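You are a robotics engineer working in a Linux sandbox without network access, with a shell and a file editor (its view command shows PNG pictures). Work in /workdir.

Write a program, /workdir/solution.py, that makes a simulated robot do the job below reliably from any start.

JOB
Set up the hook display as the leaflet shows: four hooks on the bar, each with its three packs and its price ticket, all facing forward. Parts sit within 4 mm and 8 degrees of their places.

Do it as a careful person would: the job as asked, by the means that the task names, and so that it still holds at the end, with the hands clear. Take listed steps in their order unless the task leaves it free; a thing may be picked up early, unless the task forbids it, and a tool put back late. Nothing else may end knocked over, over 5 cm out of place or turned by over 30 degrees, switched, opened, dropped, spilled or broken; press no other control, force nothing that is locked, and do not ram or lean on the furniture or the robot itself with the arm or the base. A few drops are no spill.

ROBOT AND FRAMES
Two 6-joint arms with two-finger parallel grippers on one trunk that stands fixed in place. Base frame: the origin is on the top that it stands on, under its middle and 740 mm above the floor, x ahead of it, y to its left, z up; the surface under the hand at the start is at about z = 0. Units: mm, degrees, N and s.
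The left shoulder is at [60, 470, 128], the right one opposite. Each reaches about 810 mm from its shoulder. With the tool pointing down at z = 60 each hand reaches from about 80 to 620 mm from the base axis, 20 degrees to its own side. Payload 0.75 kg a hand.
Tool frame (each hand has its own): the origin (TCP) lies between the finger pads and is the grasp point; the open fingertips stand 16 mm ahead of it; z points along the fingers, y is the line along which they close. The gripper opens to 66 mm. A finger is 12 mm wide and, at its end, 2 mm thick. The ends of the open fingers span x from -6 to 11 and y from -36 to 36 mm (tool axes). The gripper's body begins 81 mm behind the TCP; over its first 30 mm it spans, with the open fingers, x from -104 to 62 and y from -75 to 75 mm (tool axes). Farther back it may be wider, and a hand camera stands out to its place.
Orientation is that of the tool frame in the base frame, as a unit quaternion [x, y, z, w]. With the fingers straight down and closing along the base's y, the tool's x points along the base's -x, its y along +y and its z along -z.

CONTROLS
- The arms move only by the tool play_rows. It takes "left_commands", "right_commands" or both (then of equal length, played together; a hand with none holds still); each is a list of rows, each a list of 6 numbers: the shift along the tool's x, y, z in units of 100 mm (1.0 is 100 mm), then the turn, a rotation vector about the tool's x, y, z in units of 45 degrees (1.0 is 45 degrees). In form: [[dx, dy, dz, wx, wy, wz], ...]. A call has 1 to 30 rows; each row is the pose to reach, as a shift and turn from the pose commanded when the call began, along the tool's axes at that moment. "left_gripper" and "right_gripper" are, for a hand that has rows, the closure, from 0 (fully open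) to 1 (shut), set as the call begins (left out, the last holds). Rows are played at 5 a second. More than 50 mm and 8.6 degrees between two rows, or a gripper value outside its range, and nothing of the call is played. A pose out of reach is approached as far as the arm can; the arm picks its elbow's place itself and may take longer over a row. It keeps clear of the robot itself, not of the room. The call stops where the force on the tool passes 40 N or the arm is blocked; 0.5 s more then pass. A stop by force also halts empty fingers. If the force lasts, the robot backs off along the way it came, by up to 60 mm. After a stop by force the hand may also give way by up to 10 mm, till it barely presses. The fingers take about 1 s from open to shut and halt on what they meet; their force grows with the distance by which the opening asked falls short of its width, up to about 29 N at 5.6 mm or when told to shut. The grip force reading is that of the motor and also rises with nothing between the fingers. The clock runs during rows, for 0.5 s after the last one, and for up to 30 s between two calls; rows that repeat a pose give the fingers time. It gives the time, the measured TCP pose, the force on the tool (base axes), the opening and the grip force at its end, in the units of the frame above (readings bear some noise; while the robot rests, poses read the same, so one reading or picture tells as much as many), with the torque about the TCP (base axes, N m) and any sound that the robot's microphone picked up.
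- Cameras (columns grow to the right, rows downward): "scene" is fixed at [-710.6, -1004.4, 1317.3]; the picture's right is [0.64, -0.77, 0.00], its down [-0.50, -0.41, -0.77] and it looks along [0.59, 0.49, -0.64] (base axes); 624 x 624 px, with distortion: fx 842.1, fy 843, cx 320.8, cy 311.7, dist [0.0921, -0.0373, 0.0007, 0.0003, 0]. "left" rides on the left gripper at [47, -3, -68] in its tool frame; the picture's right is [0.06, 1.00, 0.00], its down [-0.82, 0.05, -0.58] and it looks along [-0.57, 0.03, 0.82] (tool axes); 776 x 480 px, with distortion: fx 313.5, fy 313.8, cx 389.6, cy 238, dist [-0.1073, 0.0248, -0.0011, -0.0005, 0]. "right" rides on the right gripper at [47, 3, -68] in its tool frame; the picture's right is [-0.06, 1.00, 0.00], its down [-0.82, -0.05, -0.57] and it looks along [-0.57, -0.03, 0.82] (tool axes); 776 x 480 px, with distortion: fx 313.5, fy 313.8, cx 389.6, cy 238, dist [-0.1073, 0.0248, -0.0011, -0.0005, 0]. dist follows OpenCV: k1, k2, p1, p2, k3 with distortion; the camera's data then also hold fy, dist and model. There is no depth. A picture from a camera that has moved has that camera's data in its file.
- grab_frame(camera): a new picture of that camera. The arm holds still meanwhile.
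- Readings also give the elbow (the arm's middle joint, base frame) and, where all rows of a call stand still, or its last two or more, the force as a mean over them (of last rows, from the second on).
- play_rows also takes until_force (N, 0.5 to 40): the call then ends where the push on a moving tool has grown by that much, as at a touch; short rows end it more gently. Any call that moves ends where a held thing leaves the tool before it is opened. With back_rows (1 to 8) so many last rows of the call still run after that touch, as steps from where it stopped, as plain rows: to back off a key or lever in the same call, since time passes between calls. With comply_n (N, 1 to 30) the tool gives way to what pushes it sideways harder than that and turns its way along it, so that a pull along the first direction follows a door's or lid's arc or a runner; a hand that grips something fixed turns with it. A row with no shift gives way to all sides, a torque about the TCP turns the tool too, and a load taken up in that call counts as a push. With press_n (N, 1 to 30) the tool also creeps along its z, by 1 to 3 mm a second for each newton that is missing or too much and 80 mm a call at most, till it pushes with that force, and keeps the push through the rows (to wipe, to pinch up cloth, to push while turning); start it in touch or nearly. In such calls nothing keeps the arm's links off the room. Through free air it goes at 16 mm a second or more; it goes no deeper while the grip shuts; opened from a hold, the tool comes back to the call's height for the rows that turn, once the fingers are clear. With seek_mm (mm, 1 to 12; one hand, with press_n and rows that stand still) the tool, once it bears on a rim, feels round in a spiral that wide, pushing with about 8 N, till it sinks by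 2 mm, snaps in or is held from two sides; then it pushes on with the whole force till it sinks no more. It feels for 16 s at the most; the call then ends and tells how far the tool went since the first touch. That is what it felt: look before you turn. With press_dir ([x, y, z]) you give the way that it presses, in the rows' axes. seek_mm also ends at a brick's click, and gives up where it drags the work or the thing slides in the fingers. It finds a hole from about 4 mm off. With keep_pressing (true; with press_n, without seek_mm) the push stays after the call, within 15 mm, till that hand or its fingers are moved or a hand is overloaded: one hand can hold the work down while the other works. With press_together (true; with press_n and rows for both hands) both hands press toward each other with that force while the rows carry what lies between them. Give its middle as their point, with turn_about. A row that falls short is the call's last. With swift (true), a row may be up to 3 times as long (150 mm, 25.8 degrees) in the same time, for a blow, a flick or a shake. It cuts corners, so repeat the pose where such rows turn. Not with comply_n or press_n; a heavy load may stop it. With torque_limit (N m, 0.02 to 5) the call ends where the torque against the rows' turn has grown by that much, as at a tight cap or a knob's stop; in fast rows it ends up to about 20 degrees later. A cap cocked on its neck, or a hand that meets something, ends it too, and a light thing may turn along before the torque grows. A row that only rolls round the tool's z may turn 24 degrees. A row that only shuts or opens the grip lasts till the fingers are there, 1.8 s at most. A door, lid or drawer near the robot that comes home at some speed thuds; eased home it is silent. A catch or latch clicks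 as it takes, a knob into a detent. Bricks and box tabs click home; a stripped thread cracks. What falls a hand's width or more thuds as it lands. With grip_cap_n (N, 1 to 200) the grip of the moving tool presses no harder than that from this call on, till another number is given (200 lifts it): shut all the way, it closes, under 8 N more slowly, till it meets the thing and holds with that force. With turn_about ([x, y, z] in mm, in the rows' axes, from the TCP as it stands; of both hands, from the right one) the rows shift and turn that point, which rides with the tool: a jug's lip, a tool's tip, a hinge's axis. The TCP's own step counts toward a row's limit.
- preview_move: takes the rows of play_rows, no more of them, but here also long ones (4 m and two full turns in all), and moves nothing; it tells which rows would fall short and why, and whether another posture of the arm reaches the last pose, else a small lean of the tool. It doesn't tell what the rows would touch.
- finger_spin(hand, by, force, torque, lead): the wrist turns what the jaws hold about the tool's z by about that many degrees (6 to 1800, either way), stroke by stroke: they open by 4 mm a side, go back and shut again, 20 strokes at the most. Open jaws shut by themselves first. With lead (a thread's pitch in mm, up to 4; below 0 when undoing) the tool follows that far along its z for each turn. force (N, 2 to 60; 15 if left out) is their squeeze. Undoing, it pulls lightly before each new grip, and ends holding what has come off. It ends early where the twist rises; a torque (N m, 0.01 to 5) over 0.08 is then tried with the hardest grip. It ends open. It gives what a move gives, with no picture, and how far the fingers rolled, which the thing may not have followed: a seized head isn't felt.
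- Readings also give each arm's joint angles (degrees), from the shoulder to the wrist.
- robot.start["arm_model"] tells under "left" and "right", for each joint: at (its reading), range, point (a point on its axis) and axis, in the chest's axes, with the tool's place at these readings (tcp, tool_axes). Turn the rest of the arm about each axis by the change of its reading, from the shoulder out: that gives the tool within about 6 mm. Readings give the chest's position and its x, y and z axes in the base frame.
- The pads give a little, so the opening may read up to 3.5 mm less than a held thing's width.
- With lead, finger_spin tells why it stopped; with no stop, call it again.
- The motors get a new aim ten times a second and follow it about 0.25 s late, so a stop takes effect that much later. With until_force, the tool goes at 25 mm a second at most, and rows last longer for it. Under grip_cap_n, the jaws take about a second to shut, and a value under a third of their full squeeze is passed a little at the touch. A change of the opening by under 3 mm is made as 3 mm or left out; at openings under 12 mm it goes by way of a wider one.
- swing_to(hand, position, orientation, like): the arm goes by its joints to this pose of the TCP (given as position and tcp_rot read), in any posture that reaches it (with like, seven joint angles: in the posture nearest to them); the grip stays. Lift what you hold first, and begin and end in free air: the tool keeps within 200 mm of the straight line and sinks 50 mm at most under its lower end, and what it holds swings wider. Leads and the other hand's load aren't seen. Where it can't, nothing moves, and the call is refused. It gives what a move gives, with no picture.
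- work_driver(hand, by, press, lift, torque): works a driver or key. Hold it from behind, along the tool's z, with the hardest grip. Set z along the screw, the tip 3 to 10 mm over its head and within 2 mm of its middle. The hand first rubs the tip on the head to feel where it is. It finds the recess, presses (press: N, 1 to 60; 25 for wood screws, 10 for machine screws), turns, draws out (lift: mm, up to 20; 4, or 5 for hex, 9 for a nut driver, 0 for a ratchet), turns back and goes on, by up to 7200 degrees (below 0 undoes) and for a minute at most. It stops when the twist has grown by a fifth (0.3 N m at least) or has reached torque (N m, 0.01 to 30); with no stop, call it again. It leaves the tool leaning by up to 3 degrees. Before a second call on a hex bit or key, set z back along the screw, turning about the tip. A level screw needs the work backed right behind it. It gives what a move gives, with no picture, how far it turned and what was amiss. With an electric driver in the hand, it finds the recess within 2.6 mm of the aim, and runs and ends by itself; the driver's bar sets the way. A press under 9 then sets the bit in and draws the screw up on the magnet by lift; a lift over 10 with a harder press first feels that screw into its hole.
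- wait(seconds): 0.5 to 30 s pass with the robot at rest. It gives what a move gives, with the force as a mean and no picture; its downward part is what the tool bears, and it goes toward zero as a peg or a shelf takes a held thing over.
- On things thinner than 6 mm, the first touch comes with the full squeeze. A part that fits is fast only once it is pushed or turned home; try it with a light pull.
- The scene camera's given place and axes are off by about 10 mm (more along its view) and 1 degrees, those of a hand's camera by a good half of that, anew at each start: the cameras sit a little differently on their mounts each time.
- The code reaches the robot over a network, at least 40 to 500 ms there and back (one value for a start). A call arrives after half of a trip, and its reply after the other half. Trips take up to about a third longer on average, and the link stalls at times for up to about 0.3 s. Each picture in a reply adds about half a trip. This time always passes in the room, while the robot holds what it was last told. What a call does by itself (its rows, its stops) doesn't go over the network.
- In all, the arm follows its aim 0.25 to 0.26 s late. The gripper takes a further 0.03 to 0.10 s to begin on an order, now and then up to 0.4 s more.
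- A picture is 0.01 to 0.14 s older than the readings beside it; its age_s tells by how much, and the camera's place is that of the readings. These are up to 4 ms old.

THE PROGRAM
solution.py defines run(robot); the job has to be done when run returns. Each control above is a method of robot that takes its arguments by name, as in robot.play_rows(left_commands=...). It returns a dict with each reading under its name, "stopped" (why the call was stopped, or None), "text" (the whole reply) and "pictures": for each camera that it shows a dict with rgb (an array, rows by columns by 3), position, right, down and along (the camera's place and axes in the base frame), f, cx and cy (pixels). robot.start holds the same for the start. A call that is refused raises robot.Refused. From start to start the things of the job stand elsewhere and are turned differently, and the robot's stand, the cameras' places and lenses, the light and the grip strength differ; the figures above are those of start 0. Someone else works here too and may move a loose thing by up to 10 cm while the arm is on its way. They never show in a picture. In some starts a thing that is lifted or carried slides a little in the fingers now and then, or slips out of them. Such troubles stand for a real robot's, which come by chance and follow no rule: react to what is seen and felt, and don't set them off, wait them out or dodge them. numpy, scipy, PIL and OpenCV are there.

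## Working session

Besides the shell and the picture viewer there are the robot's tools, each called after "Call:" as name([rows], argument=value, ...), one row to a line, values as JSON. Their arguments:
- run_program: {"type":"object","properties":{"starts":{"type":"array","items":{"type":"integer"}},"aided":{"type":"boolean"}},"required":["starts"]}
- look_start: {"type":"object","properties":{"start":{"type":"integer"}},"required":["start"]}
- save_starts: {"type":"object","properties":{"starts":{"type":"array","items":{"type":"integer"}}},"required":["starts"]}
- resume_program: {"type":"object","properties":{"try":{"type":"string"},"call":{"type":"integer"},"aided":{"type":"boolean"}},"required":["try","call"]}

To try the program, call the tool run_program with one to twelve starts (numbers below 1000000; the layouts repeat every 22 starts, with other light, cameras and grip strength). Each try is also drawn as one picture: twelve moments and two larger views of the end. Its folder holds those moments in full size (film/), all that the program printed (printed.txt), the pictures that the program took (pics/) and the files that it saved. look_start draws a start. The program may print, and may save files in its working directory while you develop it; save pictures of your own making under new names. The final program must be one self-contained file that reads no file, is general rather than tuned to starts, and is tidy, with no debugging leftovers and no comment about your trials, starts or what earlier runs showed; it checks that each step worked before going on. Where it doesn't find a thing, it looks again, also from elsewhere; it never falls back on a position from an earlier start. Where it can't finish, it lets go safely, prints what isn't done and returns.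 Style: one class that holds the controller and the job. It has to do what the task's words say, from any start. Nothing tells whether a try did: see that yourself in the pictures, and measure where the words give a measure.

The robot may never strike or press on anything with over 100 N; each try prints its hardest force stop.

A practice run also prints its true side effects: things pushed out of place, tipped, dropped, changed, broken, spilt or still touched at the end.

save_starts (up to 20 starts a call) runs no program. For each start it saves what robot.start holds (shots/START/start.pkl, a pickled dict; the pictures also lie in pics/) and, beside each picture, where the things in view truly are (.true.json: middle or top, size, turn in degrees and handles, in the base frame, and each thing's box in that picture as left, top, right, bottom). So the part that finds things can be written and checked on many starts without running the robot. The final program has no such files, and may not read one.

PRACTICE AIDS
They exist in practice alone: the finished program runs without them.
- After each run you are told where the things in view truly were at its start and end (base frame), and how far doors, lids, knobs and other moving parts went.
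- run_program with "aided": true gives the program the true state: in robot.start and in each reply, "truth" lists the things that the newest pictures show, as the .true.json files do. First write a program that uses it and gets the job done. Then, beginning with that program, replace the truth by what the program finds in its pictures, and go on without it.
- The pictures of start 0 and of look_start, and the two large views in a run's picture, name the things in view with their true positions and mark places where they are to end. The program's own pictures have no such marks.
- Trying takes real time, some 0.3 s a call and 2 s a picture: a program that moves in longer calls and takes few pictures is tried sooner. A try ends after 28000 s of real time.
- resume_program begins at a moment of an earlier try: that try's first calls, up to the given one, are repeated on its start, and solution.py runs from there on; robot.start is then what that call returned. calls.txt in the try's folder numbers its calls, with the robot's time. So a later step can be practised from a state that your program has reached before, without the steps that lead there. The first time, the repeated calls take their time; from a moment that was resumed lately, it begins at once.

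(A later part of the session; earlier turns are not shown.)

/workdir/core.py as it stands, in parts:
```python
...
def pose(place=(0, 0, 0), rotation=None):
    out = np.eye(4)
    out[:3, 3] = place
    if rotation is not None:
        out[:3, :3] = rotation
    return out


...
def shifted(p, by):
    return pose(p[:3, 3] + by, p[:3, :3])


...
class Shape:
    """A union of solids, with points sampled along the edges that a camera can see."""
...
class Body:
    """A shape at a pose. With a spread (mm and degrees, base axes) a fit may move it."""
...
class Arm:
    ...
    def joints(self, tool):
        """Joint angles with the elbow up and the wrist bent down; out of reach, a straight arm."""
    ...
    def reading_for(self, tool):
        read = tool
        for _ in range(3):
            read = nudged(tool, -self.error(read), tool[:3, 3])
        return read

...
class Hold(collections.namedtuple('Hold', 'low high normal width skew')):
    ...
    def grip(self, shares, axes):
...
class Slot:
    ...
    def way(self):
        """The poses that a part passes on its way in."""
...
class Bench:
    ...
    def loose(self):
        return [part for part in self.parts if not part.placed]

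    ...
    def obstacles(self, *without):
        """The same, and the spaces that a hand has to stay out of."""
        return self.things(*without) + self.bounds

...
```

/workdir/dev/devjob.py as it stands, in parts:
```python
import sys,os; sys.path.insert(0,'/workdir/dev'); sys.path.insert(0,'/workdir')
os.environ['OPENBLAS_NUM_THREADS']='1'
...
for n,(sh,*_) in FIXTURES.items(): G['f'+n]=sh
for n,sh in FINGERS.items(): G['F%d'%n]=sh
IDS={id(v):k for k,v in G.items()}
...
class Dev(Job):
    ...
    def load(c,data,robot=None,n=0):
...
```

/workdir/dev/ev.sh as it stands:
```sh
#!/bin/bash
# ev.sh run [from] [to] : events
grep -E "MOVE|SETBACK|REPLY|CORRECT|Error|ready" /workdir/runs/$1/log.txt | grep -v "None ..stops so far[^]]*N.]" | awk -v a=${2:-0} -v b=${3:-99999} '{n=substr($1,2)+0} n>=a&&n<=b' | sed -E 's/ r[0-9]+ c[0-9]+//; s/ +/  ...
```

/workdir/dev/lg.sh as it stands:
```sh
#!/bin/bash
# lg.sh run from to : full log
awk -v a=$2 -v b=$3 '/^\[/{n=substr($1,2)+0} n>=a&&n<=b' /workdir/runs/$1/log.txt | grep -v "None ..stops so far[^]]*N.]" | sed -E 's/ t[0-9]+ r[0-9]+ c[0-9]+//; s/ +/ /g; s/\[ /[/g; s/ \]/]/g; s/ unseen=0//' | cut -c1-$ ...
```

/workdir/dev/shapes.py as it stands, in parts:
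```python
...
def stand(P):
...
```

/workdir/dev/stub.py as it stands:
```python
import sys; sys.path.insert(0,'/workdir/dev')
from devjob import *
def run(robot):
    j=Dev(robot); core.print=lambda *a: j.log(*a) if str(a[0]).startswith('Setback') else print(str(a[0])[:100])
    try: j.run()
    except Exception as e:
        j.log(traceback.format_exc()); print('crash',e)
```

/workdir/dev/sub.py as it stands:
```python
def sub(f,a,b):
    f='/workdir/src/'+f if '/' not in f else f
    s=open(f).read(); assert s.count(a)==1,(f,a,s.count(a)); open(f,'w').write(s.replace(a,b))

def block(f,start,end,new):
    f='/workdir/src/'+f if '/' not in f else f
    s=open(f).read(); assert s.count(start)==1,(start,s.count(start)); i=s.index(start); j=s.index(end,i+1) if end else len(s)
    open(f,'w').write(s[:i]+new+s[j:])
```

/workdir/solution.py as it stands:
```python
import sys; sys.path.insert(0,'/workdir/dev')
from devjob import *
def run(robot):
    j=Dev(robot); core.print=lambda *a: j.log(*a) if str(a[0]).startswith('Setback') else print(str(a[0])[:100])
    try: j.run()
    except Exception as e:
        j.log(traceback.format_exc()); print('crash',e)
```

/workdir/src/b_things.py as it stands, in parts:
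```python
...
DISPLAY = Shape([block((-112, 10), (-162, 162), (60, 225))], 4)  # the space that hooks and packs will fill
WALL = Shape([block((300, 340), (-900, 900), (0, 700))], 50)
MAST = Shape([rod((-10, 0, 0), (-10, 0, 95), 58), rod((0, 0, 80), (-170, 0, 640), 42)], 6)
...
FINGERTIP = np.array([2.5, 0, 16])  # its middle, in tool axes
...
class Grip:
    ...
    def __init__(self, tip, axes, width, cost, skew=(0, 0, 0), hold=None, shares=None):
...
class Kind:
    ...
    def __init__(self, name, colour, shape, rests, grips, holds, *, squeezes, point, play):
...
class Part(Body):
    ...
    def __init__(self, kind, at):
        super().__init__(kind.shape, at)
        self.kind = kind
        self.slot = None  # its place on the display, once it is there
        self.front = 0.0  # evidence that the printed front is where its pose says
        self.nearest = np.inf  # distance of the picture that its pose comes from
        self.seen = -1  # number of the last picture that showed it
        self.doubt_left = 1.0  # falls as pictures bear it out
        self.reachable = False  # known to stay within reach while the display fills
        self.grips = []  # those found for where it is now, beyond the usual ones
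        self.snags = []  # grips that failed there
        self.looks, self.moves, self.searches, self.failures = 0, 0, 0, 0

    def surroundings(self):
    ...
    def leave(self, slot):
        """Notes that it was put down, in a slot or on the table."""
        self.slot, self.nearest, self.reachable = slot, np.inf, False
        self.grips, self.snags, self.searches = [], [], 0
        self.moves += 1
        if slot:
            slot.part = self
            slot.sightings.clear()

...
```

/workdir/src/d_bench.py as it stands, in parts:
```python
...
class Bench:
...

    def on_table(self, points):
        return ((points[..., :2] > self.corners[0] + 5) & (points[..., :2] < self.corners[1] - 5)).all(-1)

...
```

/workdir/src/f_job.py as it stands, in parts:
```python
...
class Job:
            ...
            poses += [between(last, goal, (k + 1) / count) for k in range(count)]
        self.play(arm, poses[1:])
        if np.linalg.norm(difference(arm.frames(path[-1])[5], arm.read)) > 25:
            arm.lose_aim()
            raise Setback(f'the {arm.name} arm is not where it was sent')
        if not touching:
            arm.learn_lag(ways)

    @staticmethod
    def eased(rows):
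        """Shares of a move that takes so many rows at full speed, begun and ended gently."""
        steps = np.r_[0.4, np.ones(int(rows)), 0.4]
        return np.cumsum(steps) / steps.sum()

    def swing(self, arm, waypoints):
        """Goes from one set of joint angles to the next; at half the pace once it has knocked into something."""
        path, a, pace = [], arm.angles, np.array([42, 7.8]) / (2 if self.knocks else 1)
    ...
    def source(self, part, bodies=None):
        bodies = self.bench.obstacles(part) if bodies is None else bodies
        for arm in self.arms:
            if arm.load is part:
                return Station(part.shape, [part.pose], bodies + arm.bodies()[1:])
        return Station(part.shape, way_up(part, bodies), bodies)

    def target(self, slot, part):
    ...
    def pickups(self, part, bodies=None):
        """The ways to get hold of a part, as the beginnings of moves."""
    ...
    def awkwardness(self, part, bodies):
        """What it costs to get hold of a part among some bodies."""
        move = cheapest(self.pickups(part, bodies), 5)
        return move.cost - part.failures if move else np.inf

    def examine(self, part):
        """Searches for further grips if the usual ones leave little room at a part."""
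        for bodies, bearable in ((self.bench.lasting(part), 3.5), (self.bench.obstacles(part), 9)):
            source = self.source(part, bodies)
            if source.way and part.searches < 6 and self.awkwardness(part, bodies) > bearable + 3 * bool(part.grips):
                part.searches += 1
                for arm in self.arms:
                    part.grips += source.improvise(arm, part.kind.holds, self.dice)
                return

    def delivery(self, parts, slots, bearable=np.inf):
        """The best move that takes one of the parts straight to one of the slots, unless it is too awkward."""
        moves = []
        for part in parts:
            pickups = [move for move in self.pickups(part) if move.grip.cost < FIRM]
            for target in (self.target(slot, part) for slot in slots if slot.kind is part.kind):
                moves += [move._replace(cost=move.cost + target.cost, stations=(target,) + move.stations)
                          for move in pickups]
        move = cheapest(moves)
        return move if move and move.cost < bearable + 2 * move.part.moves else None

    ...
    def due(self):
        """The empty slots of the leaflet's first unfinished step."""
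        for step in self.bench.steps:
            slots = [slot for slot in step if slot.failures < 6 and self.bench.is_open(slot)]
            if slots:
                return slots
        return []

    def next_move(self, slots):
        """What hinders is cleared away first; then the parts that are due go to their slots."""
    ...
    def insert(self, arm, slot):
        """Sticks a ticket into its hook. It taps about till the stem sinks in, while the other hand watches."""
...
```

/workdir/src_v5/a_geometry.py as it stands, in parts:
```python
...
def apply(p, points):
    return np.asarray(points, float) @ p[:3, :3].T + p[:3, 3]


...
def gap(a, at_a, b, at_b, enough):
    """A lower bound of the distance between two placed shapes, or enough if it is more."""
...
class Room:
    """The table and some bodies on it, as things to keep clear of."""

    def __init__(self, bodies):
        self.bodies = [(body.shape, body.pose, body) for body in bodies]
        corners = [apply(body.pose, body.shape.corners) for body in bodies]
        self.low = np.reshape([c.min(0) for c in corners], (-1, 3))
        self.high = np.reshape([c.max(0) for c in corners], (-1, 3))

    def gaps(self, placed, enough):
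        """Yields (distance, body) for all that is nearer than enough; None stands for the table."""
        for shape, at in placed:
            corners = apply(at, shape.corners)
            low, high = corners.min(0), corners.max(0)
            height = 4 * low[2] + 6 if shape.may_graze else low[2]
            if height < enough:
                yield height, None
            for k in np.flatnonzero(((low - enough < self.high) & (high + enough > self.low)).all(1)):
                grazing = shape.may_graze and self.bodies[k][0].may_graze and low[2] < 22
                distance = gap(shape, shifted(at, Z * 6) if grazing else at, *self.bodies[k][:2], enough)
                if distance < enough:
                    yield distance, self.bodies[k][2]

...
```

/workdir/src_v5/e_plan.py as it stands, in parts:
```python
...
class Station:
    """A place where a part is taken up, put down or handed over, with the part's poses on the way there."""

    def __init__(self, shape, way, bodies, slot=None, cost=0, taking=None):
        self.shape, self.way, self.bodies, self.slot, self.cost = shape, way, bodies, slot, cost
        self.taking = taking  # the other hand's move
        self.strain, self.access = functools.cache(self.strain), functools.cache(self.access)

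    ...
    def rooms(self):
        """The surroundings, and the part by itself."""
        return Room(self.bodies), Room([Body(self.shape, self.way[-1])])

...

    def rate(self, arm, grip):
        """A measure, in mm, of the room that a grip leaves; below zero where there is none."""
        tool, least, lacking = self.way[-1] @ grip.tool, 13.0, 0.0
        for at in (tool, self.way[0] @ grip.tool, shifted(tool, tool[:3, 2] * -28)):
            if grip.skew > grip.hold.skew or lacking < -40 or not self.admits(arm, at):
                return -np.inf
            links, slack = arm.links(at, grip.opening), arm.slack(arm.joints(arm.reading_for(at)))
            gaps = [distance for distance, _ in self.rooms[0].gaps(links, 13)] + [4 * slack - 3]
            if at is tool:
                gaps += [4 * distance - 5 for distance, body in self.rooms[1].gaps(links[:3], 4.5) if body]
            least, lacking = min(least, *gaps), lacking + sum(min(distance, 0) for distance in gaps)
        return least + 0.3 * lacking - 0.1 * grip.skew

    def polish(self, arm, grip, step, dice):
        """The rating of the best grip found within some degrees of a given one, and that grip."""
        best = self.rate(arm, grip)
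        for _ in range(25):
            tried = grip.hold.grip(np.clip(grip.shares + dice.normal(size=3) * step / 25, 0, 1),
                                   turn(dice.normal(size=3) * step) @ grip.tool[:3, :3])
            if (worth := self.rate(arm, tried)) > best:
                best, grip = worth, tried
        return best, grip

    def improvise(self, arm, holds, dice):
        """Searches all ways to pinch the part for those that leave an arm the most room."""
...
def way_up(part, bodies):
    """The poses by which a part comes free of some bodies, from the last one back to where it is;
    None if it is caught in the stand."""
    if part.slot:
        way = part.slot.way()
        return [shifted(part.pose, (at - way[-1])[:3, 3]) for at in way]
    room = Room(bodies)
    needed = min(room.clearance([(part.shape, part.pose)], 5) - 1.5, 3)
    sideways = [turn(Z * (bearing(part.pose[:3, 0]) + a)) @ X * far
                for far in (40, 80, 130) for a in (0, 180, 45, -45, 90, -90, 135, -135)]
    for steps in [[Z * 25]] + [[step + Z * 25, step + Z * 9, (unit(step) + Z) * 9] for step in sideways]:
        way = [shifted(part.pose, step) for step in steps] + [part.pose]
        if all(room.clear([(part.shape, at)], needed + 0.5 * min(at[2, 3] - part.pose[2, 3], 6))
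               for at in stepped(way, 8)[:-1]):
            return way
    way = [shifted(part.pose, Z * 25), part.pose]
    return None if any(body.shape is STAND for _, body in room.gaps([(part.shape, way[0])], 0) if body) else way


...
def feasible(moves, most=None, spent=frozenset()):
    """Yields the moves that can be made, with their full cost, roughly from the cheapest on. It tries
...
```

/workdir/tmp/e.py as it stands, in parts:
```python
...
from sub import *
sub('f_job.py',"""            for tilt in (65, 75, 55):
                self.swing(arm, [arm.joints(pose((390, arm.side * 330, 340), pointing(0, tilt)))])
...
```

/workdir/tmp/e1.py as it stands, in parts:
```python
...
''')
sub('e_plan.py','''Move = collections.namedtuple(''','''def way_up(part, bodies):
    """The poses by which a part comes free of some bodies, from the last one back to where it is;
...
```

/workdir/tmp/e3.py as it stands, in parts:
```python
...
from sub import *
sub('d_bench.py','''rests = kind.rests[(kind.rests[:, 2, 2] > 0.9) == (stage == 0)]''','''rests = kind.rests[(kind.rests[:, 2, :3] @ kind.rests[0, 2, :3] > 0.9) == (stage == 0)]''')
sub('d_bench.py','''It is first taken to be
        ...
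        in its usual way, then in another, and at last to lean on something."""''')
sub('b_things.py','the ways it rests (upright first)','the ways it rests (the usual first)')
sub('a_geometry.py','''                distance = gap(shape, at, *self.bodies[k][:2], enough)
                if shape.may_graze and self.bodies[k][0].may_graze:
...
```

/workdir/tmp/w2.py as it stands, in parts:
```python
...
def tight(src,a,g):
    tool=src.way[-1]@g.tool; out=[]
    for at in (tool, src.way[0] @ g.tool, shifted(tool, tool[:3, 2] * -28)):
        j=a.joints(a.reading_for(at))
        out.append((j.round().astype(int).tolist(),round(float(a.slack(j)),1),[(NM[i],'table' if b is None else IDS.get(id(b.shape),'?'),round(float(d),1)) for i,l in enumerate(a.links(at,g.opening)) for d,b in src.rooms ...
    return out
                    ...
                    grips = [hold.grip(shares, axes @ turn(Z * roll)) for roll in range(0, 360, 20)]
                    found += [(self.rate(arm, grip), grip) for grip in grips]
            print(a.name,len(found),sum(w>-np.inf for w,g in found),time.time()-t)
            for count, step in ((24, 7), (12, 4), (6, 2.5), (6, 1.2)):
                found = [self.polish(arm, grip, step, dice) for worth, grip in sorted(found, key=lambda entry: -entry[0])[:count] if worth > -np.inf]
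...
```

```bash
cd /workdir && python - <<'E'
import sys; sys.path.insert(0,'dev')
from sub import *
sub('b_things.py',"WALL = Shape(","SIDES = [Shape([block(x, (-190, 190), (0, 182))], 8) for x in ((13, 150), (-120, 18))]  # the panel and what is beyond it\nWALL = Shape(")
sub('f_job.py',"""        return Station(part.shape, way_up(part, bodies), bodies)
""","""        return Station(part.shape, way_up(part, bodies), bodies + self.bench.beyond(part))
""")
sub('d_bench.py',"""    def on_table(self, points):""","""    def beyond(self, part):
        \"\"\"The space on the other side of the panel, for a part that is close to it.\"\"\"
        x, y, _ = part.middle - self.origin
        return [Body(SIDES[bool(x > 15)], self.stand.pose)] if abs(x) < 150 and abs(y) < 190 and not part.slot else []

    def on_table(self, points):""")
sub('e_plan.py',"for far in (40, 80, 130)","for far in (12, 40, 80, 130)")
E
dev/build.sh; (python tmp/w2.py runs/034_start81/st/0071.pkl > tmp/o1.txt & python tmp/w2.py runs/032_start53/st/0081.pkl > tmp/o2.txt; wait); cat tmp/o1.txt tmp/o2.txt
```

```text
yellow pack [35.3 22.6 81.6] 7.942401358038024 [array([11.9,  1.7, 25. ]), array([11.9,  1.7,  9. ]), array([8.9, 1.2, 9. ]), array([0., 0., 0.])]
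left 1854 40 5.182622909545898
-4.5 2 52 [ 0.  14.3 25. ] [-4.8 -8.1 -3.3] [ 6.2 -0.6 -7.8] 
   ([-29, 69, 33, -69, 86, 46], 9.3, [('fing', 'gSTAND', 0.7), ('fing', '?', 0.7), ('hand', 'gSTAND', 1.2), ('hand', '?', 1.6)]) 
   ([-29, 71, 23, -68, 89, 39], 6.8, []) 
   ([-27, 69, 31, -68, 89, 45], 9.4, [('hand', 'sred pack', 4.0)])
-4.5 2 50 [ 0.  15.  24.5] [-5.2 -8.4 -1.5] [ 7.  -3.2 -6.4] 
   ([-28, 74, 31, -78, 90, 64], 4.6, [('fing', 'gSTAND', 0.5), ('fing', '?', 0.5), ('hand', 'gSTAND', 0.5), ('hand', '?', 0.5), ('wrist', 'sred pack', 4.9), ('cuff', 'sred pack', 3.5)]) 
   ([-28, 76, 21, -79, 92, 57], 2.4, []) 
   ([-26, 74, 29, -78, 93, 63], 3.9, [('hand', 'sred pack', 1.1), ('wrist', 'sred pack', 5.3)])
right 1242 1 3.959432601928711
-9.2 2 20 [  0. -15.  25.] [-4.6  8.3 -3.3] [ 8.9  4.3 -1.7] 
   ([29, 70, 32, 71, 85, 91], 8.3, [('hand', 'gSTAND', -2.3), ('hand', '?', -5.0), ('wrist', 'fleaflet', 6.7), ('cuff', 'gSTAND', 5.5), ('cuff', 'fleaflet', 8.0), ('fore', 'gSTAND', 5.4)]) 
   ([29, 73, 20, 70, 88, 99], 4.7, [('hand', 'gSTAND', 5.7), ('hand', '?', 5.6), ('wrist', 'fleaflet', 6.2)]) 
   ([27, 70, 31, 70, 87, 91], 8.7, [('hand', 'gSTAND', 6.6), ('hand', 'fleaflet', 5.1), ('hand', '?', 6.9), ('wrist', 'fleaflet', 1.3), ('cuff', 'fleaflet', 4.2)])
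hook [ 34.6 -22.6  30.8] 134.7822229869437 [array([ 8.5, -8.5, 25. ]), array([ 8.5, -8.5,  9. ]), array([ 6.3, -6.4,  9. ]), array([0., 0., 0.])]
left 18 0 0.8347616195678711
right 1494 0 3.6673505306243896
```

```bash
cd /workdir && python - <<'E'
import sys; sys.path.insert(0,'dev')
from sub import *
block('e_plan.py',"    def rate(self, arm, grip):","    def polish(",'''    def rate(self, arm, grip, worst=-np.inf):
        """A measure, in mm, of the room that a grip leaves; below zero where there is none. It is
        not worked out in full if it is below some worst value."""
        tool, least, lacking = self.way[-1] @ grip.tool, 13.0, 0.0
        worth = penalty = -0.1 * grip.skew - 2 * max(grip.skew - grip.hold.skew, 0)
        for at in (tool, self.way[0] @ grip.tool, shifted(tool, tool[:3, 2] * -28)):
            if penalty < -30 or at is not tool and worth < worst:
                return worth - 1000
            links, slack = arm.links(at, grip.opening), arm.slack(arm.joints(arm.reading_for(at)))
            gaps = [distance for distance, _ in self.rooms[0].gaps(links, 13)] + [4 * slack - 3]
            if at is tool:
                gaps += [4 * distance - 5 for distance, body in self.rooms[1].gaps(links[:3], 4.5) if body]
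            least, lacking = min(least, *gaps), lacking + sum(min(distance, 0) for distance in gaps)
            worth = least + 0.3 * lacking + penalty
        return worth

''')
sub('e_plan.py',"(worth := self.rate(arm, tried))","(worth := self.rate(arm, tried, best))")
sub('e_plan.py',"found += [(self.rate(arm, grip), grip) for grip in grips]","found += [(self.rate(arm, grip, -60), grip) for grip in grips]")
E
sed -i 's/found += \[(self.rate(arm, grip), grip)/found += [(self.rate(arm, grip,-60), grip)/; s/sum(w>-np.inf/sum(w>-1000/' tmp/w2.py
python - <<'E'
import sys; sys.path.insert(0,'/workdir/dev')
from sub import *
sub('e_plan.py',"needed + 0.5 * min(at[2, 3] - part.pose[2, 3], 6))","max(min(needed + 0.5 * (at - part.pose)[2, 3], -1), needed))")
E
dev/build.sh; (time python tmp/w2.py runs/034_start81/st/0071.pkl > tmp/o1.txt & python tmp/w2.py runs/032_start53/st/0081.pkl > tmp/o2.txt; wait); cat tmp/o1.txt tmp/o2.txt
```

```text
yellow pack [35.3 22.6 81.6] 7.942401358038024 [array([ 0.,  0., 25.]), array([0., 0., 0.])]
left 1854 457 7.788563966751099
-1.2 2 44 [ 0.  -1.  24.9] [-4.4 -7.5 -5. ] [ 7.1  0.5 -7. ] 
   ([-32, 70, 22, -58, 86, 38], 7.5, [('fing', 'gSTAND', 3.2), ('fing', '?', 3.2), ('hand', 'gSTAND', 3.5), ('hand', '?', 3.7)]) 
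   ([-32, 70, 18, -58, 88, 33], 2.9, [('fing', 'gSTAND', 3.2), ('fing', '?', 3.2), ('hand', 'gSTAND', 6.5), ('hand', '?', 6.5)]) 
   ([-30, 70, 20, -58, 89, 37], 5.2, [])
-1.6 2 48 [ 0.  -1.8 22.6] [-4.3 -7.6 -4.9] [ 6.6  1.  -7.4] 
   ([-32, 70, 24, -59, 85, 34], 8.0, [('fing', 'gSTAND', 3.2), ('fing', '?', 3.2), ('hand', 'gSTAND', 3.2), ('hand', '?', 3.2)]) 
   ([-32, 70, 20, -59, 87, 30], 5.1, [('fing', 'gSTAND', 3.2), ('fing', '?', 3.2), ('hand', 'gSTAND', 3.2), ('hand', '?', 3.2)]) 
   ([-30, 70, 22, -59, 88, 33], 7.3, [])
right 1242 174 5.6128809452056885
-2.1 2 50 [  0.  -13.9  21.3] [-4.6  8.  -3.8] [5.6 5.9 5.8] 
   ([30, 72, 27, 67, 85, 45], 6.5, [('fing', 'gSTAND', 5.7), ('fing', '?', 5.7), ('hand', 'gSTAND', 3.5), ('hand', '?', 3.5), ('cuff', 'gSTAND', 5.4), ('fore', 'gSTAND', 2.9)]) 
   ([30, 70, 24, 67, 87, 48], 7.7, [('fing', 'gSTAND', 5.7), ('fing', '?', 5.7), ('hand', 'gSTAND', 3.8), ('hand', '?', 3.8), ('cuff', 'gSTAND', 6.2), ('fore', 'gSTAND', 2.9)]) 
   ([27, 71, 25, 67, 88, 46], 6.9, [('wrist', 'fleaflet', 3.9), ('cuff', 'fleaflet', 7.0)])
-2.3 2 51 [  0.  -15.   24.9] [-4.7  8.  -3.7] [-5.5 -5.9 -5.8] 
   ([30, 71, 26, 68, 87, -135], 7.0, [('fing', 'gSTAND', 5.3), ('fing', '?', 5.3), ('hand', 'gSTAND', 2.8), ('hand', '?', 2.8), ('cuff', 'gSTAND', 5.7), ('fore', 'gSTAND', 3.4)]) 
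   ([30, 70, 24, 68, 88, -131], 8.1, [('fing', 'gSTAND', 5.3), ('fing', '?', 5.3), ('hand', 'gSTAND', 2.8), ('hand', '?', 2.8), ('cuff', 'gSTAND', 7.2), ('fore', 'gSTAND', 3.4)]) 
   ([27, 71, 25, 68, 90, -134], 7.1, [('wrist', 'fleaflet', 5.0)])
hook [ 34.6 -22.6  30.8] 134.7822229869437 [array([ 8.5, -8.5, 25. ]), array([ 8.5, -8.5,  9. ]), array([ 6.3, -6.4,  9. ]), array([0., 0., 0.])]
left 18 4 0.8989930152893066
-34.2 16.4 25 [ 0.  -6.8  9. ] [-3.6 -9.  -2.3] [ 9.3 -3.7 -0. ] 
   ([-34, 77, 34, -77, 73, 111], 1.5, [('fing', 'gSTAND', 0.3), ('fing', '?', 0.3), ('hand', 'table', -3.6), ('hand', 'gSTAND', -2.5), ('hand', '?', -16.8), ('cuff', 'gSTAND', -0.6), ('upper', 'syellow pack', 5.8)]) 
   ([-34, 78, 27, -76, 74, 105], 0.2, [('hand', 'gSTAND', -2.2), ('hand', '?', -8.4), ('cuff', 'gSTAND', 0.4), ('cuff', '?', 7.5), ('fore', 'gSTAND', 6.1), ('fore', 'sblue pack', 5.8), ('upper', 'sblue pack', 5.5), ('upper', 'syellow pack', -4.5)]) 
   ([-31, 75, 37, -77, 75, 113], 3.6, [('hand', 'table', 2.9), ('hand', 'gSTAND', -2.5), ('hand', '?', -6.7)])
-34.4 16.4 25 [ 0.  -6.7  6. ] [-3.6 -8.9 -2.8] [ 9.3 -3.3 -1.5] 
   ([-34, 76, 33, -74, 72, 100], 1.7, [('fing', 'gSTAND', 0.7), ('fing', '?', 0.7), ('hand', 'table', -3.4), ('hand', 'gSTAND', -2.1), ('hand', '?', -15.8), ('cuff', 'gSTAND', -2.8), ('cuff', '?', 6.4), ('upper', 'syellow pack', 6.0)]) 
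   ([-34, 78, 25, -72, 74, 93], 0.1, [('hand', 'gSTAND', -2.2), ('hand', '?', -7.3), ('cuff', 'gSTAND', -2.1), ('cuff', '?', 4.3), ('fore', 'gSTAND', 4.4), ('fore', 'sblue pack', 1.3), ('upper', 'sblue pack', 1.0), ('upper', 'syellow pack', -7.6)]) 
   ([-32, 74, 36, -73, 75, 101], 4.0, [('hand', 'table', 4.6), ('hand', 'gSTAND', -2.4), ('hand', '?', -5.6)])
right 1494 30 4.440624475479126
-7.6 5.2 35 [-40.1  -0.7 -19.5] [-3.2  5.5 -7.8] [-9.5 -1.8  2.6] 
   ([31, 68, 35, 38, 77, -74], 10.4, [('fing', 'table', 0.5), ('hand', 'gSTAND', 0.2), ('hand', 'fleaflet', 3.5), ('hand', '?', 0.2), ('wrist', 'fleaflet', -0.4), ('cuff', 'gSTAND', -2.4), ('cuff', '?', 8.0), ('fore', 'gSTAND', -1.3)]) 
   ([30, 67, 32, 37, 81, -72], 11.0, [('hand', 'fleaflet', 6.4), ('wrist', 'fleaflet', 1.2), ('cuff', 'gSTAND', 3.4), ('fore', 'gSTAND', 6.4)]) 
   ([30, 66, 34, 37, 80, -74], 11.8, [('hand', 'fleaflet', 4.6), ('wrist', 'fleaflet', -1.6), ('cuff', 'gSTAND', 4.1)])
-7.9 5.2 33 [-102.8   -0.6  -15.9] [ 0.4  1.5 -9.9] [-9.8 -1.8 -0.7] 
   ([37, 64, 36, 4, 71, -67], 14.7, [('fing', 'table', -1.1), ('fing', 'table', 7.0), ('hand', 'gSTAND', 1.0), ('hand', 'fleaflet', -1.5), ('hand', '?', 1.0), ('cuff', 'gSTAND', -2.9), ('fore', 'gSTAND', 5.3)]) 
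   ([35, 63, 32, 4, 75, -67], 15.1, [('hand', 'fleaflet', 3.3)]) 
   ([36, 61, 35, 4, 74, -66], 17.0, [('hand', 'gSTAND', -0.1), ('hand', '?', -0.1)])
real	0m26.417s
user	0m26.001s
sys	0m0.144s
```

```bash
cd /workdir && W=200 dev/ev.sh 034_start65 0 130| cut -c1-190; grep -n "MOVE" runs/034_start65/log.txt | head -3 | cut -c1-80;  W=200 dev/lg.sh 034_start65 36 64 | cut -c1-180 | head -40
```

```text
[10 t18] ready True [432 77 0. ] [array([-6.4, 3.3, 6.6, -0.4, -0.5, 0.3]), array([-4.1, 0.9, 7.3, -0.5, -0.1, 0.2])]
[42 t160] MOVE left yellow pack [483 26 56 ] -> [102 97 81] cost 7.8 a [-0.8 -0.2 -0.6] c [0.7 -0.3 -0.7] plan 39s
[66 t232] MOVE left green pack [373 70 51] -> [202 247 71] cost 2.2 a [0. 0.3 -1. ] c [1. 0. 0.] plan 2.5s
[83 t263] MOVE left hook [353 403 22] -> hook 1 cost 2.0 a [0. 0. -1.] c [0. 1. 0.] plan 0.4s
[93 t279] REPLY stopped in row 3 (left hand): the held thing left the tool
[95 t283] SETBACK a hook slipped out of the left hand
[99 t292] MOVE left hook [356 402 16] -> hook 1 cost 2.0 a [0. 0. -1.] c [0. 1. 0.] plan 0.4s
[121 t326] MOVE left hook [314 647 22] -> hook 2 cost 2.2 a [0.2 0. -1. ] c [-0. -1. -0.] plan 0.4s
48:[42 t160 r639 c124] MOVE left yellow pack [483.3  26.1  56. ] -> [102.1  97.4
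66:[66 t232 r733 c137] MOVE left green pack [373.6  70.6  51.8] -> [202.1 247.4 
78:[83 t263 r772 c141] MOVE left hook [353.6 403.5  22.5] -> hook 1 cost 2.0 app
[37] look right 4.0s loc=1 [0. 0.2 0.2 -0.1 0.2 -0.1] unseen=121
[40] look left 4.6s loc=1 [0.9 0.3 -0.1 -0. -0.1 -0.3] unseen=100
 + hook [644.3 506.1 22.6] rest=1 yaw=114
[42] look left 0.2s loc=1 [0.1 -0.1 0.7 0. -0. -0.1] unseen=28
[42] MOVE left yellow pack [483.3 26.1 56.] -> [102.1 97.4 81.7] cost 7.8 approach [-0.8 -0.2 -0.6] closing [0.7 -0.3 -0.7] plan 39.4s
[44] look left 0.4s loc=1 [0.1 0.2 0.5 0.1 -0. -0.] unseen=28
[47] look left 0.3s loc=1 [-0.2 -1.7 0.6 0.1 -0.1 0.2] unseen=28
[49] settle(1.6) [1.8 1.4 -0.2 -0.1 -0.4 0.2] -> [0.2 0.2 -0.8 -0.8 -0.1 -0.1] in 1
[52] look left 1.0s loc=1 [1.2 0.7 -0.8 -0.3 0.1 -0.4] unseen=28 inhand=[-0.6 -5.8 9.7 -29.5 4.5 13.6] w=5.2
[52] took yellow pack w 5.2
[55] look left 2.4s loc=1 [-0.3 -0.4 -0.4 0.1 0.1 -0.1] unseen=28 inhand=[-0.5 1.6 4.4 5.3 -2.1 -3.] w=1.3
[56] carry to [102.1 97.4 121.7] miss [0.9 -0.1 0.4] F=[0.3 3.7 -2.3]
[57] look left 2.4s loc=1 [0.2 -0.4 0.1 -0. -0. -0.] unseen=28 inhand=[-0.2 0.2 0.8 -0. -2.2 -0.3] w=1.3
[58] settle(2.5) [1.3 0.5 0.1 0.1 -0. 0.] -> [1.3 0.5 0.1 0.1 -0. 0.] in 0
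[58] carry to [102.1 97.4 87.7] miss [1.3 0.5 0.1] F=[-1.1 -0.6 2.2]
[59] lower to [102.1 97.4 80.2] +0 miss [1.4 0.1 -0.3] F=[0.2 0.7 0.8]
[62] look left 1.2s loc=1 [0.3 -0.1 -0.4 0.1 0. 0.1] unseen=83
 - yellow pack [100.7 97.3 57.]
[62] PUT yellow pack [100.7 97.3 57.] err [-1.4 -0.1 0. 0. 0. 0.] seen False | true lint sheet pack [203.0, 122.0, 67.0] yaw -56.0 tilt 0
[64] look left 0.7s loc=1 [-0.9 -0.3 0.4 0.1 -0. 0.1] unseen=47
 + yellow pack [93.6 128. 14.3] rest=1 yaw=69
```

```bash
cd /workdir && python - <<'E'
import sys; sys.path.insert(0,'dev')
from sub import *
sub('a_geometry.py','''    def __init__(self, bodies):
        self.bodies = [(body''','''    def __init__(self, bodies, allowance=0):
        self.allowance = allowance  # how much of the margin in the shapes of an arm's links may be used up
        self.bodies = [(body''')
sub('a_geometry.py','''            for k in np.flatnonzero(((low - enough < self.high) & (high + enough > self.low)).all(1)):
                grazing = shape.may_graze and self.bodies[k][0].may_graze and low[2] < 22
                distance = gap(shape, shifted(at, Z * 6) if grazing else at, *self.bodies[k][:2], enough)
''','''            for k in np.flatnonzero(((low - enough < self.high) & (high + enough > self.low)).all(1)):
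                grazing = shape.may_graze and self.bodies[k][0].may_graze and low[2] < 22
                distance = gap(shape, shifted(at, Z * 6) if grazing else at, *self.bodies[k][:2], enough)
                distance += self.allowance * (not shape.may_graze)
''')
sub('e_plan.py','''slot=None, cost=0, taking=None):
        self.shape, self.way, self.bodies, self.slot, self.cost = shape, way, bodies, slot, cost
''','''slot=None, cost=0, taking=None, allowance=0):
        self.shape, self.way, self.bodies, self.slot = shape, way, bodies, slot
        self.cost, self.allowance = cost, allowance
''')
sub('e_plan.py',"return Room(self.bodies), Room(","return Room(self.bodies, self.allowance), Room(")
block('e_plan.py',"        for count, step in ((24, 7)","    @staticmethod",'''        for count, step in ((24, 7), (12, 4), (8, 4), (6, 2.5), (6, 1.2)):
            found = [self.polish(arm, grip, step, dice) for _, grip in sorted(found, key=lambda entry: -entry[0])[:count]]
        return [grip for worth, grip in found if worth > -12]

''')
sub('b_things.py','''        self.snags = []  # grips that failed there
''','''        self.snags = []  # grips that failed there
        self.allowance = 0  # how much less room than usual the arm has to do with there
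''')
sub('b_things.py',"self.grips, self.snags, self.searches = [], [], 0","self.grips, self.snags, self.searches, self.allowance = [], [], 0, 0")
sub('f_job.py',"bodies + self.bench.beyond(part))","bodies + self.bench.beyond(part), allowance=part.allowance)")
block('f_job.py',"    def examine(self, part):","    def delivery(",'''    def examine(self, part):
        """Searches for further grips if the usual ones leave little room at a part. If none leaves
        enough, less has to do."""
        lasting = self.bench.lasting(part)
        for bodies, bearable in ((lasting, 3.5), (self.bench.obstacles(part), 9)):
            source = self.source(part, bodies)
            if source.way and part.searches < 6 and self.awkwardness(part, bodies) > bearable + 3 * bool(part.grips):
                part.searches += 1
                for arm in self.arms:
                    part.grips += source.improvise(arm, part.kind.holds, self.dice)
                if self.awkwardness(part, lasting) == np.inf:
                    part.allowance = min(1.5 * part.searches, 6)
                    self.examine(part)
                return

''')
E
dev/build.sh; cat > tmp/w3.py <<'E'
import sys; sys.path.insert(0,'dev'); sys.path.insert(0,'tmp')
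from w2 import *
s=Dev.load(sys.argv[1]); B=s.bench; s.log=print
s.dice=np.random.default_rng(int(sys.argv[2]) if len(sys.argv)>2 else 0)
for p in B.parts: p.searches=0; p.grips=[]
m=s.next_move(s.due())
for p in B.loose():
    if p.searches:
        print(p.kind,p.middle-B.origin,p.searches,p.allowance,len(p.grips),s.awkwardness(p,B.lasting(p)),s.awkwardness(p,B.obstacles(p)))
        for m in list(feasible(s.pickups(p,B.lasting(p))))[:2]:
            g=m.grip; print(m.arm.name,round(m.cost,1),g.hold and g.hold.width,round(g.skew),apply(g.tool,FINGERTIP),(p.pose@g.tool)[:3,2].round(2)*10,(p.pose@g.tool)[:3,1].round(2)*10,*['\n   '+str(x) for x in tight(m.stations[0],m.arm,g)])
E
(python tmp/w3.py runs/034_start81/st/0071.pkl > tmp/o1.txt 2>&1 & python tmp/w3.py runs/032_start53/st/0081.pkl > tmp/o2.txt 2>&1; wait); cat tmp/o1.txt tmp/o2.txt
```

```text
MOVE right yellow pack [471.2   0.2  56.9] -> [156.  -52.3  81.7] cost 10.0 approach [-0.3  0.9 -0.4] closing [0.6 0.5 0.6] plan 29.7s
yellow pack [35.1 22.5 56.9] 1 0 12 8.468958317113998 8.468958317113998
right 8.5 2 51 [  0. -15.  25.] [-4.5  8.2 -3.6] [5.6 5.7 6. ] 
   ([30, 71, 29, 69, 85, 43], 7.7, [('fing', 'gSTAND', 5.8), ('fing', '?', 5.8), ('hand', 'gSTAND', 2.8), ('hand', '?', 2.8), ('wrist', 'fleaflet', 7.5), ('cuff', 'gSTAND', 6.0), ('fore', 'gSTAND', 4.6)]) 
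   ([30, 69, 27, 69, 86, 46], 9.0, [('fing', 'gSTAND', 5.8), ('fing', '?', 5.8), ('hand', 'gSTAND', 3.3), ('hand', '?', 3.3), ('cuff', 'gSTAND', 6.2), ('fore', 'gSTAND', 4.5)]) 
   ([27, 70, 28, 69, 88, 43], 8.1, [('wrist', 'fleaflet', 4.6), ('cuff', 'fleaflet', 7.5)])
right 8.7 2 48 [  0.  -14.9  18.6] [-4.6  8.  -3.8] [5.9 6.  5.4] 
   ([30, 72, 27, 67, 85, 47], 6.7, [('fing', 'gSTAND', 5.8), ('fing', '?', 5.8), ('hand', 'gSTAND', 2.3), ('hand', '?', 2.3), ('cuff', 'gSTAND', 5.2), ('fore', 'gSTAND', 3.3)]) 
   ([30, 70, 25, 67, 87, 50], 7.9, [('fing', 'gSTAND', 5.8), ('fing', '?', 5.8), ('hand', 'gSTAND', 2.3), ('hand', '?', 2.3), ('cuff', 'gSTAND', 6.0), ('fore', 'gSTAND', 3.3)]) 
   ([27, 71, 26, 67, 88, 48], 7.0, [('wrist', 'fleaflet', 3.6), ('cuff', 'fleaflet', 6.6)])
MOVE right hook [505.  -83.1  16.5] -> [ 202.7 -220.2   31.2] cost 13.0 approach [-0.  -0.1 -1. ] closing [ 0.7  0.7 -0.1] plan 89.9s
hook [ 69.  -57.4  16.5] 4 4.5 24 8.305072744323024 8.305072744323024
right 8.3 5.2 42 [-102.7   -0.4  -15.9] [-0.2  1.4 -9.9] [-10.   -0.5   0.1] 
   ([36, 68, 28, 5, 78, -58], 10.4, [('fing', 'table', 3.8), ('fing', 'table', 2.6), ('hand', 'fleaflet', 6.7), ('cuff', 'gSTAND', 2.0), ('fore', 'gSTAND', 3.1)]) 
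   ([35, 68, 22, 5, 83, -59], 7.3, []) 
   ([36, 66, 25, 5, 82, -58], 10.3, [])
```

```bash
cd /workdir && sed 's/^def run(robot):/CAP["calls"]=150\ndef run(robot):/' dev/stub.py > solution.py; sed -i "s/^for n,sh in FINGERS.items/for n,sh in enumerate(SIDES): G['side%d'%n]=sh\nfor n,sh in FINGERS.items/" dev/devjob.py; python -c "import solution"
```

```text
(no output)
```

Call:
run_program(starts=[75,97,81,103,87], aided=true)

```text
start 75: the program ran to its end; ended at 415 s after 151 calls; force stops 0; side effects: hd hook is still touched; picture: runs/035_start75/film.png
truly, at the start (base frame, mm): display hook middle [608.0, 502.0, 23.0], turned 105.0 degrees; green price ticket middle [412.0, -428.0, 27.0], turned -90.0 degrees; scourer pack middle [363.0, -513.0, 52.0], turned -156.0 degrees; scourer pack middle [221.0, 221.0, 52.0], turned -54.0 degrees; scourer pack middle [224.0, -376.0, 52.0], turned 79.0 degrees; display hook middle [426.0, 516.0, 23.0], turned 113.0 degrees; blue price ticket middle [412.0, -332.0, 27.0], turned -90.0 degrees; rim block pack middle [577.0, 404.0, 62.0], turned 7.0 degrees; rim block pack middle [392.0, -88.0, 62.0], turned 140.0 degrees; rim block pack middle [285.0, 296.0, 62.0], turned -27.0 degrees; display hook middle [668.0, 208.0, 23.0], turned 33.0 degrees; red price ticket middle [468.0, -428.0, 27.0], turned -90.0 degrees; lint sheet pack middle [245.0, -536.0, 67.0], turned 167.0 degrees; lint sheet pack middle [62.0, 278.0, 67.0], turned 23.0 degrees; lint sheet pack middle [302.0, 105.0, 67.0], turned -81.0 degrees; yellow price ticket middle [468.0, -332.0, 27.0], turned -90.0 degrees
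truly, at the end (base frame, mm): display hook middle [608.0, 502.0, 23.0], turned 105.0 degrees; green price ticket middle [412.0, -428.0, 27.0], turned -90.0 degrees; scourer pack middle [363.0, -513.0, 52.0], turned -156.0 degrees; scourer pack middle [221.0, 221.0, 52.0], turned -54.0 degrees; scourer pack middle [224.0, -376.0, 52.0], turned 79.0 degrees; display hook middle [385.0, 120.0, 198.0], turned -90.0 degrees; blue price ticket middle [412.0, -332.0, 27.0], turned -90.0 degrees; rim block pack middle [577.0, 404.0, 62.0], turned 7.0 degrees; rim block pack middle [106.0, 106.0, 62.0], turned 152.0 degrees; rim block pack middle [285.0, 296.0, 62.0], turned -27.0 degrees; display hook middle [668.0, 208.0, 23.0], turned 33.0 degrees; red price ticket middle [468.0, -428.0, 27.0], turned -90.0 degrees; lint sheet pack middle [245.0, -536.0, 67.0], turned 167.0 degrees; lint sheet pack middle [62.0, 278.0, 67.0], turned 23.0 degrees; lint sheet pack middle [229.0, 103.0, 67.0], turned -26.0 degrees; display hook middle [384.0, -151.0, 210.0], turned -90.0 degrees
crash dev cap

start 97: the program ran to its end; ended at 456 s after 151 calls; force stops 0; side effects: none; picture: runs/035_start97/film.png
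truly, at the start (base frame, mm): display hook middle [608.0, 502.0, 23.0], turned 105.0 degrees; green price ticket middle [412.0, -428.0, 27.0], turned -90.0 degrees; scourer pack middle [363.0, -513.0, 52.0], turned -156.0 degrees; scourer pack middle [221.0, 221.0, 52.0], turned -54.0 degrees; scourer pack middle [224.0, -376.0, 52.0], turned 79.0 degrees; display hook middle [426.0, 516.0, 23.0], turned 113.0 degrees; blue price ticket middle [412.0, -332.0, 27.0], turned -90.0 degrees; rim block pack middle [577.0, 404.0, 62.0], turned 7.0 degrees; rim block pack middle [392.0, -88.0, 62.0], turned 140.0 degrees; rim block pack middle [285.0, 296.0, 62.0], turned -27.0 degrees; display hook middle [668.0, 208.0, 23.0], turned 33.0 degrees; red price ticket middle [468.0, -428.0, 27.0], turned -90.0 degrees; lint sheet pack middle [245.0, -536.0, 67.0], turned 167.0 degrees; lint sheet pack middle [62.0, 278.0, 67.0], turned 23.0 degrees; lint sheet pack middle [302.0, 105.0, 67.0], turned -81.0 degrees; yellow price ticket middle [468.0, -332.0, 27.0], turned -90.0 degrees
truly, at the end (base frame, mm): display hook middle [608.0, 502.0, 23.0], turned 105.0 degrees; green price ticket middle [412.0, -428.0, 27.0], turned -90.0 degrees; scourer pack middle [363.0, -513.0, 52.0], turned -156.0 degrees; scourer pack middle [221.0, 221.0, 52.0], turned -54.0 degrees; scourer pack middle [224.0, -376.0, 52.0], turned 79.0 degrees; display hook middle [385.0, 121.0, 197.0], turned -90.0 degrees; blue price ticket middle [412.0, -332.0, 27.0], turned -90.0 degrees; rim block pack middle [577.0, 404.0, 62.0], turned 7.0 degrees; rim block pack middle [229.0, -120.0, 62.0], turned -170.0 degrees; rim block pack middle [285.0, 296.0, 62.0], turned -27.0 degrees; display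 hook middle [668.0, 208.0, 23.0], turned 33.0 degrees; red price ticket middle [468.0, -428.0, 27.0], turned -90.0 degrees; lint sheet pack middle [245.0, -536.0, 67.0], turned 167.0 degrees; lint sheet pack middle [62.0, 278.0, 67.0], turned 23.0 degrees; lint sheet pack middle [251.0, 56.0, 67.0], turned -86.0 degrees; display hook middle [55.0, -84.0, 15.0], turned 35.0 degrees
crash dev cap

start 81: the program ran to its end; ended at 362 s after 151 calls; force stops 0; side effects: hd hook is still touched; picture: runs/035_start81/film.png
truly, at the start (base frame, mm): display hook middle [173.0, 375.0, 23.0], turned -83.0 degrees; green price ticket middle [412.0, -428.0, 27.0], turned -90.0 degrees; scourer pack middle [-32.0, -340.0, 52.0], turned 1.0 degrees; scourer pack middle [142.0, 70.0, 52.0], turned 99.0 degrees; scourer pack middle [375.0, -21.0, 52.0], turned -70.0 degrees; display hook middle [494.0, 321.0, 23.0], turned 76.0 degrees; blue price ticket middle [412.0, -332.0, 27.0], turned -90.0 degrees; rim block pack middle [386.0, 82.0, 62.0], turned 50.0 degrees; rim block pack middle [248.0, -36.0, 62.0], turned 172.0 degrees; rim block pack middle [340.0, 384.0, 62.0], turned -102.0 degrees; display hook middle [420.0, 501.0, 23.0], turned 156.0 degrees; red price ticket middle [468.0, -428.0, 27.0], turned -90.0 degrees; lint sheet pack middle [232.0, -274.0, 67.0], turned 172.0 degrees; lint sheet pack middle [79.0, 311.0, 67.0], turned 99.0 degrees; display hook middle [261.0, 61.0, 23.0], turned -1.0 degrees; yellow price ticket middle [468.0, -332.0, 27.0], turned -90.0 degrees
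truly, at the end (base frame, mm): display hook middle [268.0, 301.0, 59.0], turned -115.0 degrees; green price ticket middle [412.0, -428.0, 27.0], turned -90.0 degrees; scourer pack middle [-32.0, -340.0, 52.0], turned 1.0 degrees; scourer pack middle [142.0, 70.0, 52.0], turned 99.0 degrees; scourer pack middle [207.0, -121.0, 52.0], turned 141.0 degrees; display hook middle [494.0, 320.0, 23.0], turned 76.0 degrees; blue price ticket middle [412.0, -332.0, 27.0], turned -90.0 degrees; rim block pack middle [231.0, 206.0, 62.0], turned -72.0 degrees; rim block pack middle [248.0, -36.0, 62.0], turned 172.0 degrees; rim block pack middle [340.0, 384.0, 62.0], turned -102.0 degrees; display hook middle [384.0, 121.0, 196.0], turned -90.0 degrees; red price ticket middle [468.0, -428.0, 27.0], turned -90.0 degrees; lint sheet pack middle [232.0, -274.0, 67.0], turned 172.0 degrees; lint sheet pack middle [79.0, 311.0, 67.0], turned 99.0 degrees; lint sheet pack middle [522.0, 190.0, 67.0], turned -161.0 degrees; display hook middle [384.0, -150.0, 196.0], turned -90.0 degrees
crash dev cap

start 103: the program ran to its end; ended at 526 s after 151 calls; force stops 0; side effects: hd lint is still touched; picture: runs/035_start103/film.png
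truly, at the start (base frame, mm): display hook middle [174.0, 375.0, 23.0], turned -83.0 degrees; green price ticket middle [412.0, -428.0, 27.0], turned -90.0 degrees; scourer pack middle [-32.0, -340.0, 52.0], turned 1.0 degrees; scourer pack middle [142.0, 70.0, 52.0], turned 99.0 degrees; scourer pack middle [375.0, -21.0, 52.0], turned -70.0 degrees; display hook middle [494.0, 321.0, 23.0], turned 76.0 degrees; blue price ticket middle [412.0, -332.0, 27.0], turned -90.0 degrees; rim block pack middle [386.0, 82.0, 62.0], turned 50.0 degrees; rim block pack middle [248.0, -36.0, 62.0], turned 172.0 degrees; rim block pack middle [340.0, 384.0, 62.0], turned -102.0 degrees; display hook middle [420.0, 501.0, 23.0], turned 156.0 degrees; red price ticket middle [468.0, -428.0, 27.0], turned -90.0 degrees; lint sheet pack middle [232.0, -274.0, 67.0], turned 172.0 degrees; lint sheet pack middle [79.0, 311.0, 67.0], turned 99.0 degrees; lint sheet pack middle [522.0, 190.0, 67.0], turned -161.0 degrees; display hook middle [261.0, 61.0, 23.0], turned -1.0 degrees
truly, at the end (base frame, mm): display hook middle [174.0, 375.0, 23.0], turned -83.0 degrees; green price ticket middle [412.0, -428.0, 27.0], turned -90.0 degrees; scourer pack middle [-32.0, -340.0, 52.0], turned 1.0 degrees; scourer pack middle [142.0, 70.0, 52.0], turned 99.0 degrees; scourer pack middle [155.0, -46.0, 52.0], turned -86.0 degrees; display hook middle [494.0, 321.0, 23.0], turned 76.0 degrees; blue price ticket middle [412.0, -332.0, 27.0], turned -90.0 degrees; rim block pack middle [204.0, 205.0, 62.0], turned -45.0 degrees; rim block pack middle [248.0, -36.0, 62.0], turned 172.0 degrees; rim block pack middle [340.0, 384.0, 62.0], turned -102.0 degrees; display hook middle [420.0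, 501.0, 23.0], turned 156.0 degrees; red price ticket middle [468.0, -428.0, 27.0], turned -90.0 degrees; lint sheet pack middle [232.0, -274.0, 67.0], turned 172.0 degrees; lint sheet pack middle [79.0, 311.0, 67.0], turned 99.0 degrees; lint sheet pack middle [231.0, -145.0, 108.0], turned -120.0 degrees; yellow price ticket middle [468.0, -332.0, 27.0], turned -90.0 degrees
crash dev cap

start 87: the program ran to its end; ended at 322 s after 151 calls; force stops 0; side effects: hd hook is still touched; picture: runs/035_start87/film.png
truly, at the start (base frame, mm): display hook middle [320.0, 531.0, 23.0], turned 109.0 degrees; green price ticket middle [412.0, -328.0, 27.0], turned -90.0 degrees; scourer pack middle [188.0, -50.0, 52.0], turned 103.0 degrees; scourer pack middle [377.0, 78.0, 52.0], turned -172.0 degrees; scourer pack middle [239.0, -391.0, 52.0], turned -152.0 degrees; display hook middle [647.0, 513.0, 23.0], turned 24.0 degrees; blue price ticket middle [412.0, -232.0, 27.0], turned -90.0 degrees; rim block pack middle [207.0, 31.0, 62.0], turned 44.0 degrees; rim block pack middle [290.0, -197.0, 62.0], turned 157.0 degrees; rim block pack middle [442.0, 531.0, 62.0], turned 150.0 degrees; display hook middle [357.0, 410.0, 23.0], turned -71.0 degrees; red price ticket middle [468.0, -328.0, 27.0], turned -90.0 degrees; lint sheet pack middle [340.0, -292.0, 67.0], turned 27.0 degrees; lint sheet pack middle [570.0, 200.0, 67.0], turned 136.0 degrees; lint sheet pack middle [203.0, 122.0, 67.0], turned -56.0 degrees; display hook middle [317.0, 652.0, 23.0], turned 145.0 degrees
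truly, at the end (base frame, mm): display hook middle [385.0, 130.0, 197.0], turned -90.0 degrees; green price ticket middle [412.0, -328.0, 27.0], turned -90.0 degrees; scourer pack middle [188.0, -50.0, 52.0], turned 103.0 degrees; scourer pack middle [207.0, 257.0, 52.0], turned -69.0 degrees; scourer pack middle [239.0, -391.0, 52.0], turned -152.0 degrees; display hook middle [645.0, 512.0, 46.0], turned 23.0 degrees; blue price ticket middle [412.0, -232.0, 27.0], turned -90.0 degrees; rim block pack middle [207.0, 31.0, 62.0], turned 44.0 degrees; rim block pack middle [290.0, -197.0, 62.0], turned 157.0 degrees; rim block pack middle [442.0, 531.0, 62.0], turned 150.0 degrees; display hook middle [384.0, 221.0, 196.0], turned -90.0 degrees; red price ticket middle [468.0, -328.0, 27.0], turned -90.0 degrees; lint sheet pack middle [340.0, -292.0, 67.0], turned 27.0 degrees; lint sheet pack middle [570.0, 200.0, 67.0], turned 136.0 degrees; lint sheet pack middle [203.0, 122.0, 67.0], turned -56.0 degrees; display hook middle [317.0, 652.0, 23.0], turned 145.0 degrees
crash dev cap
```

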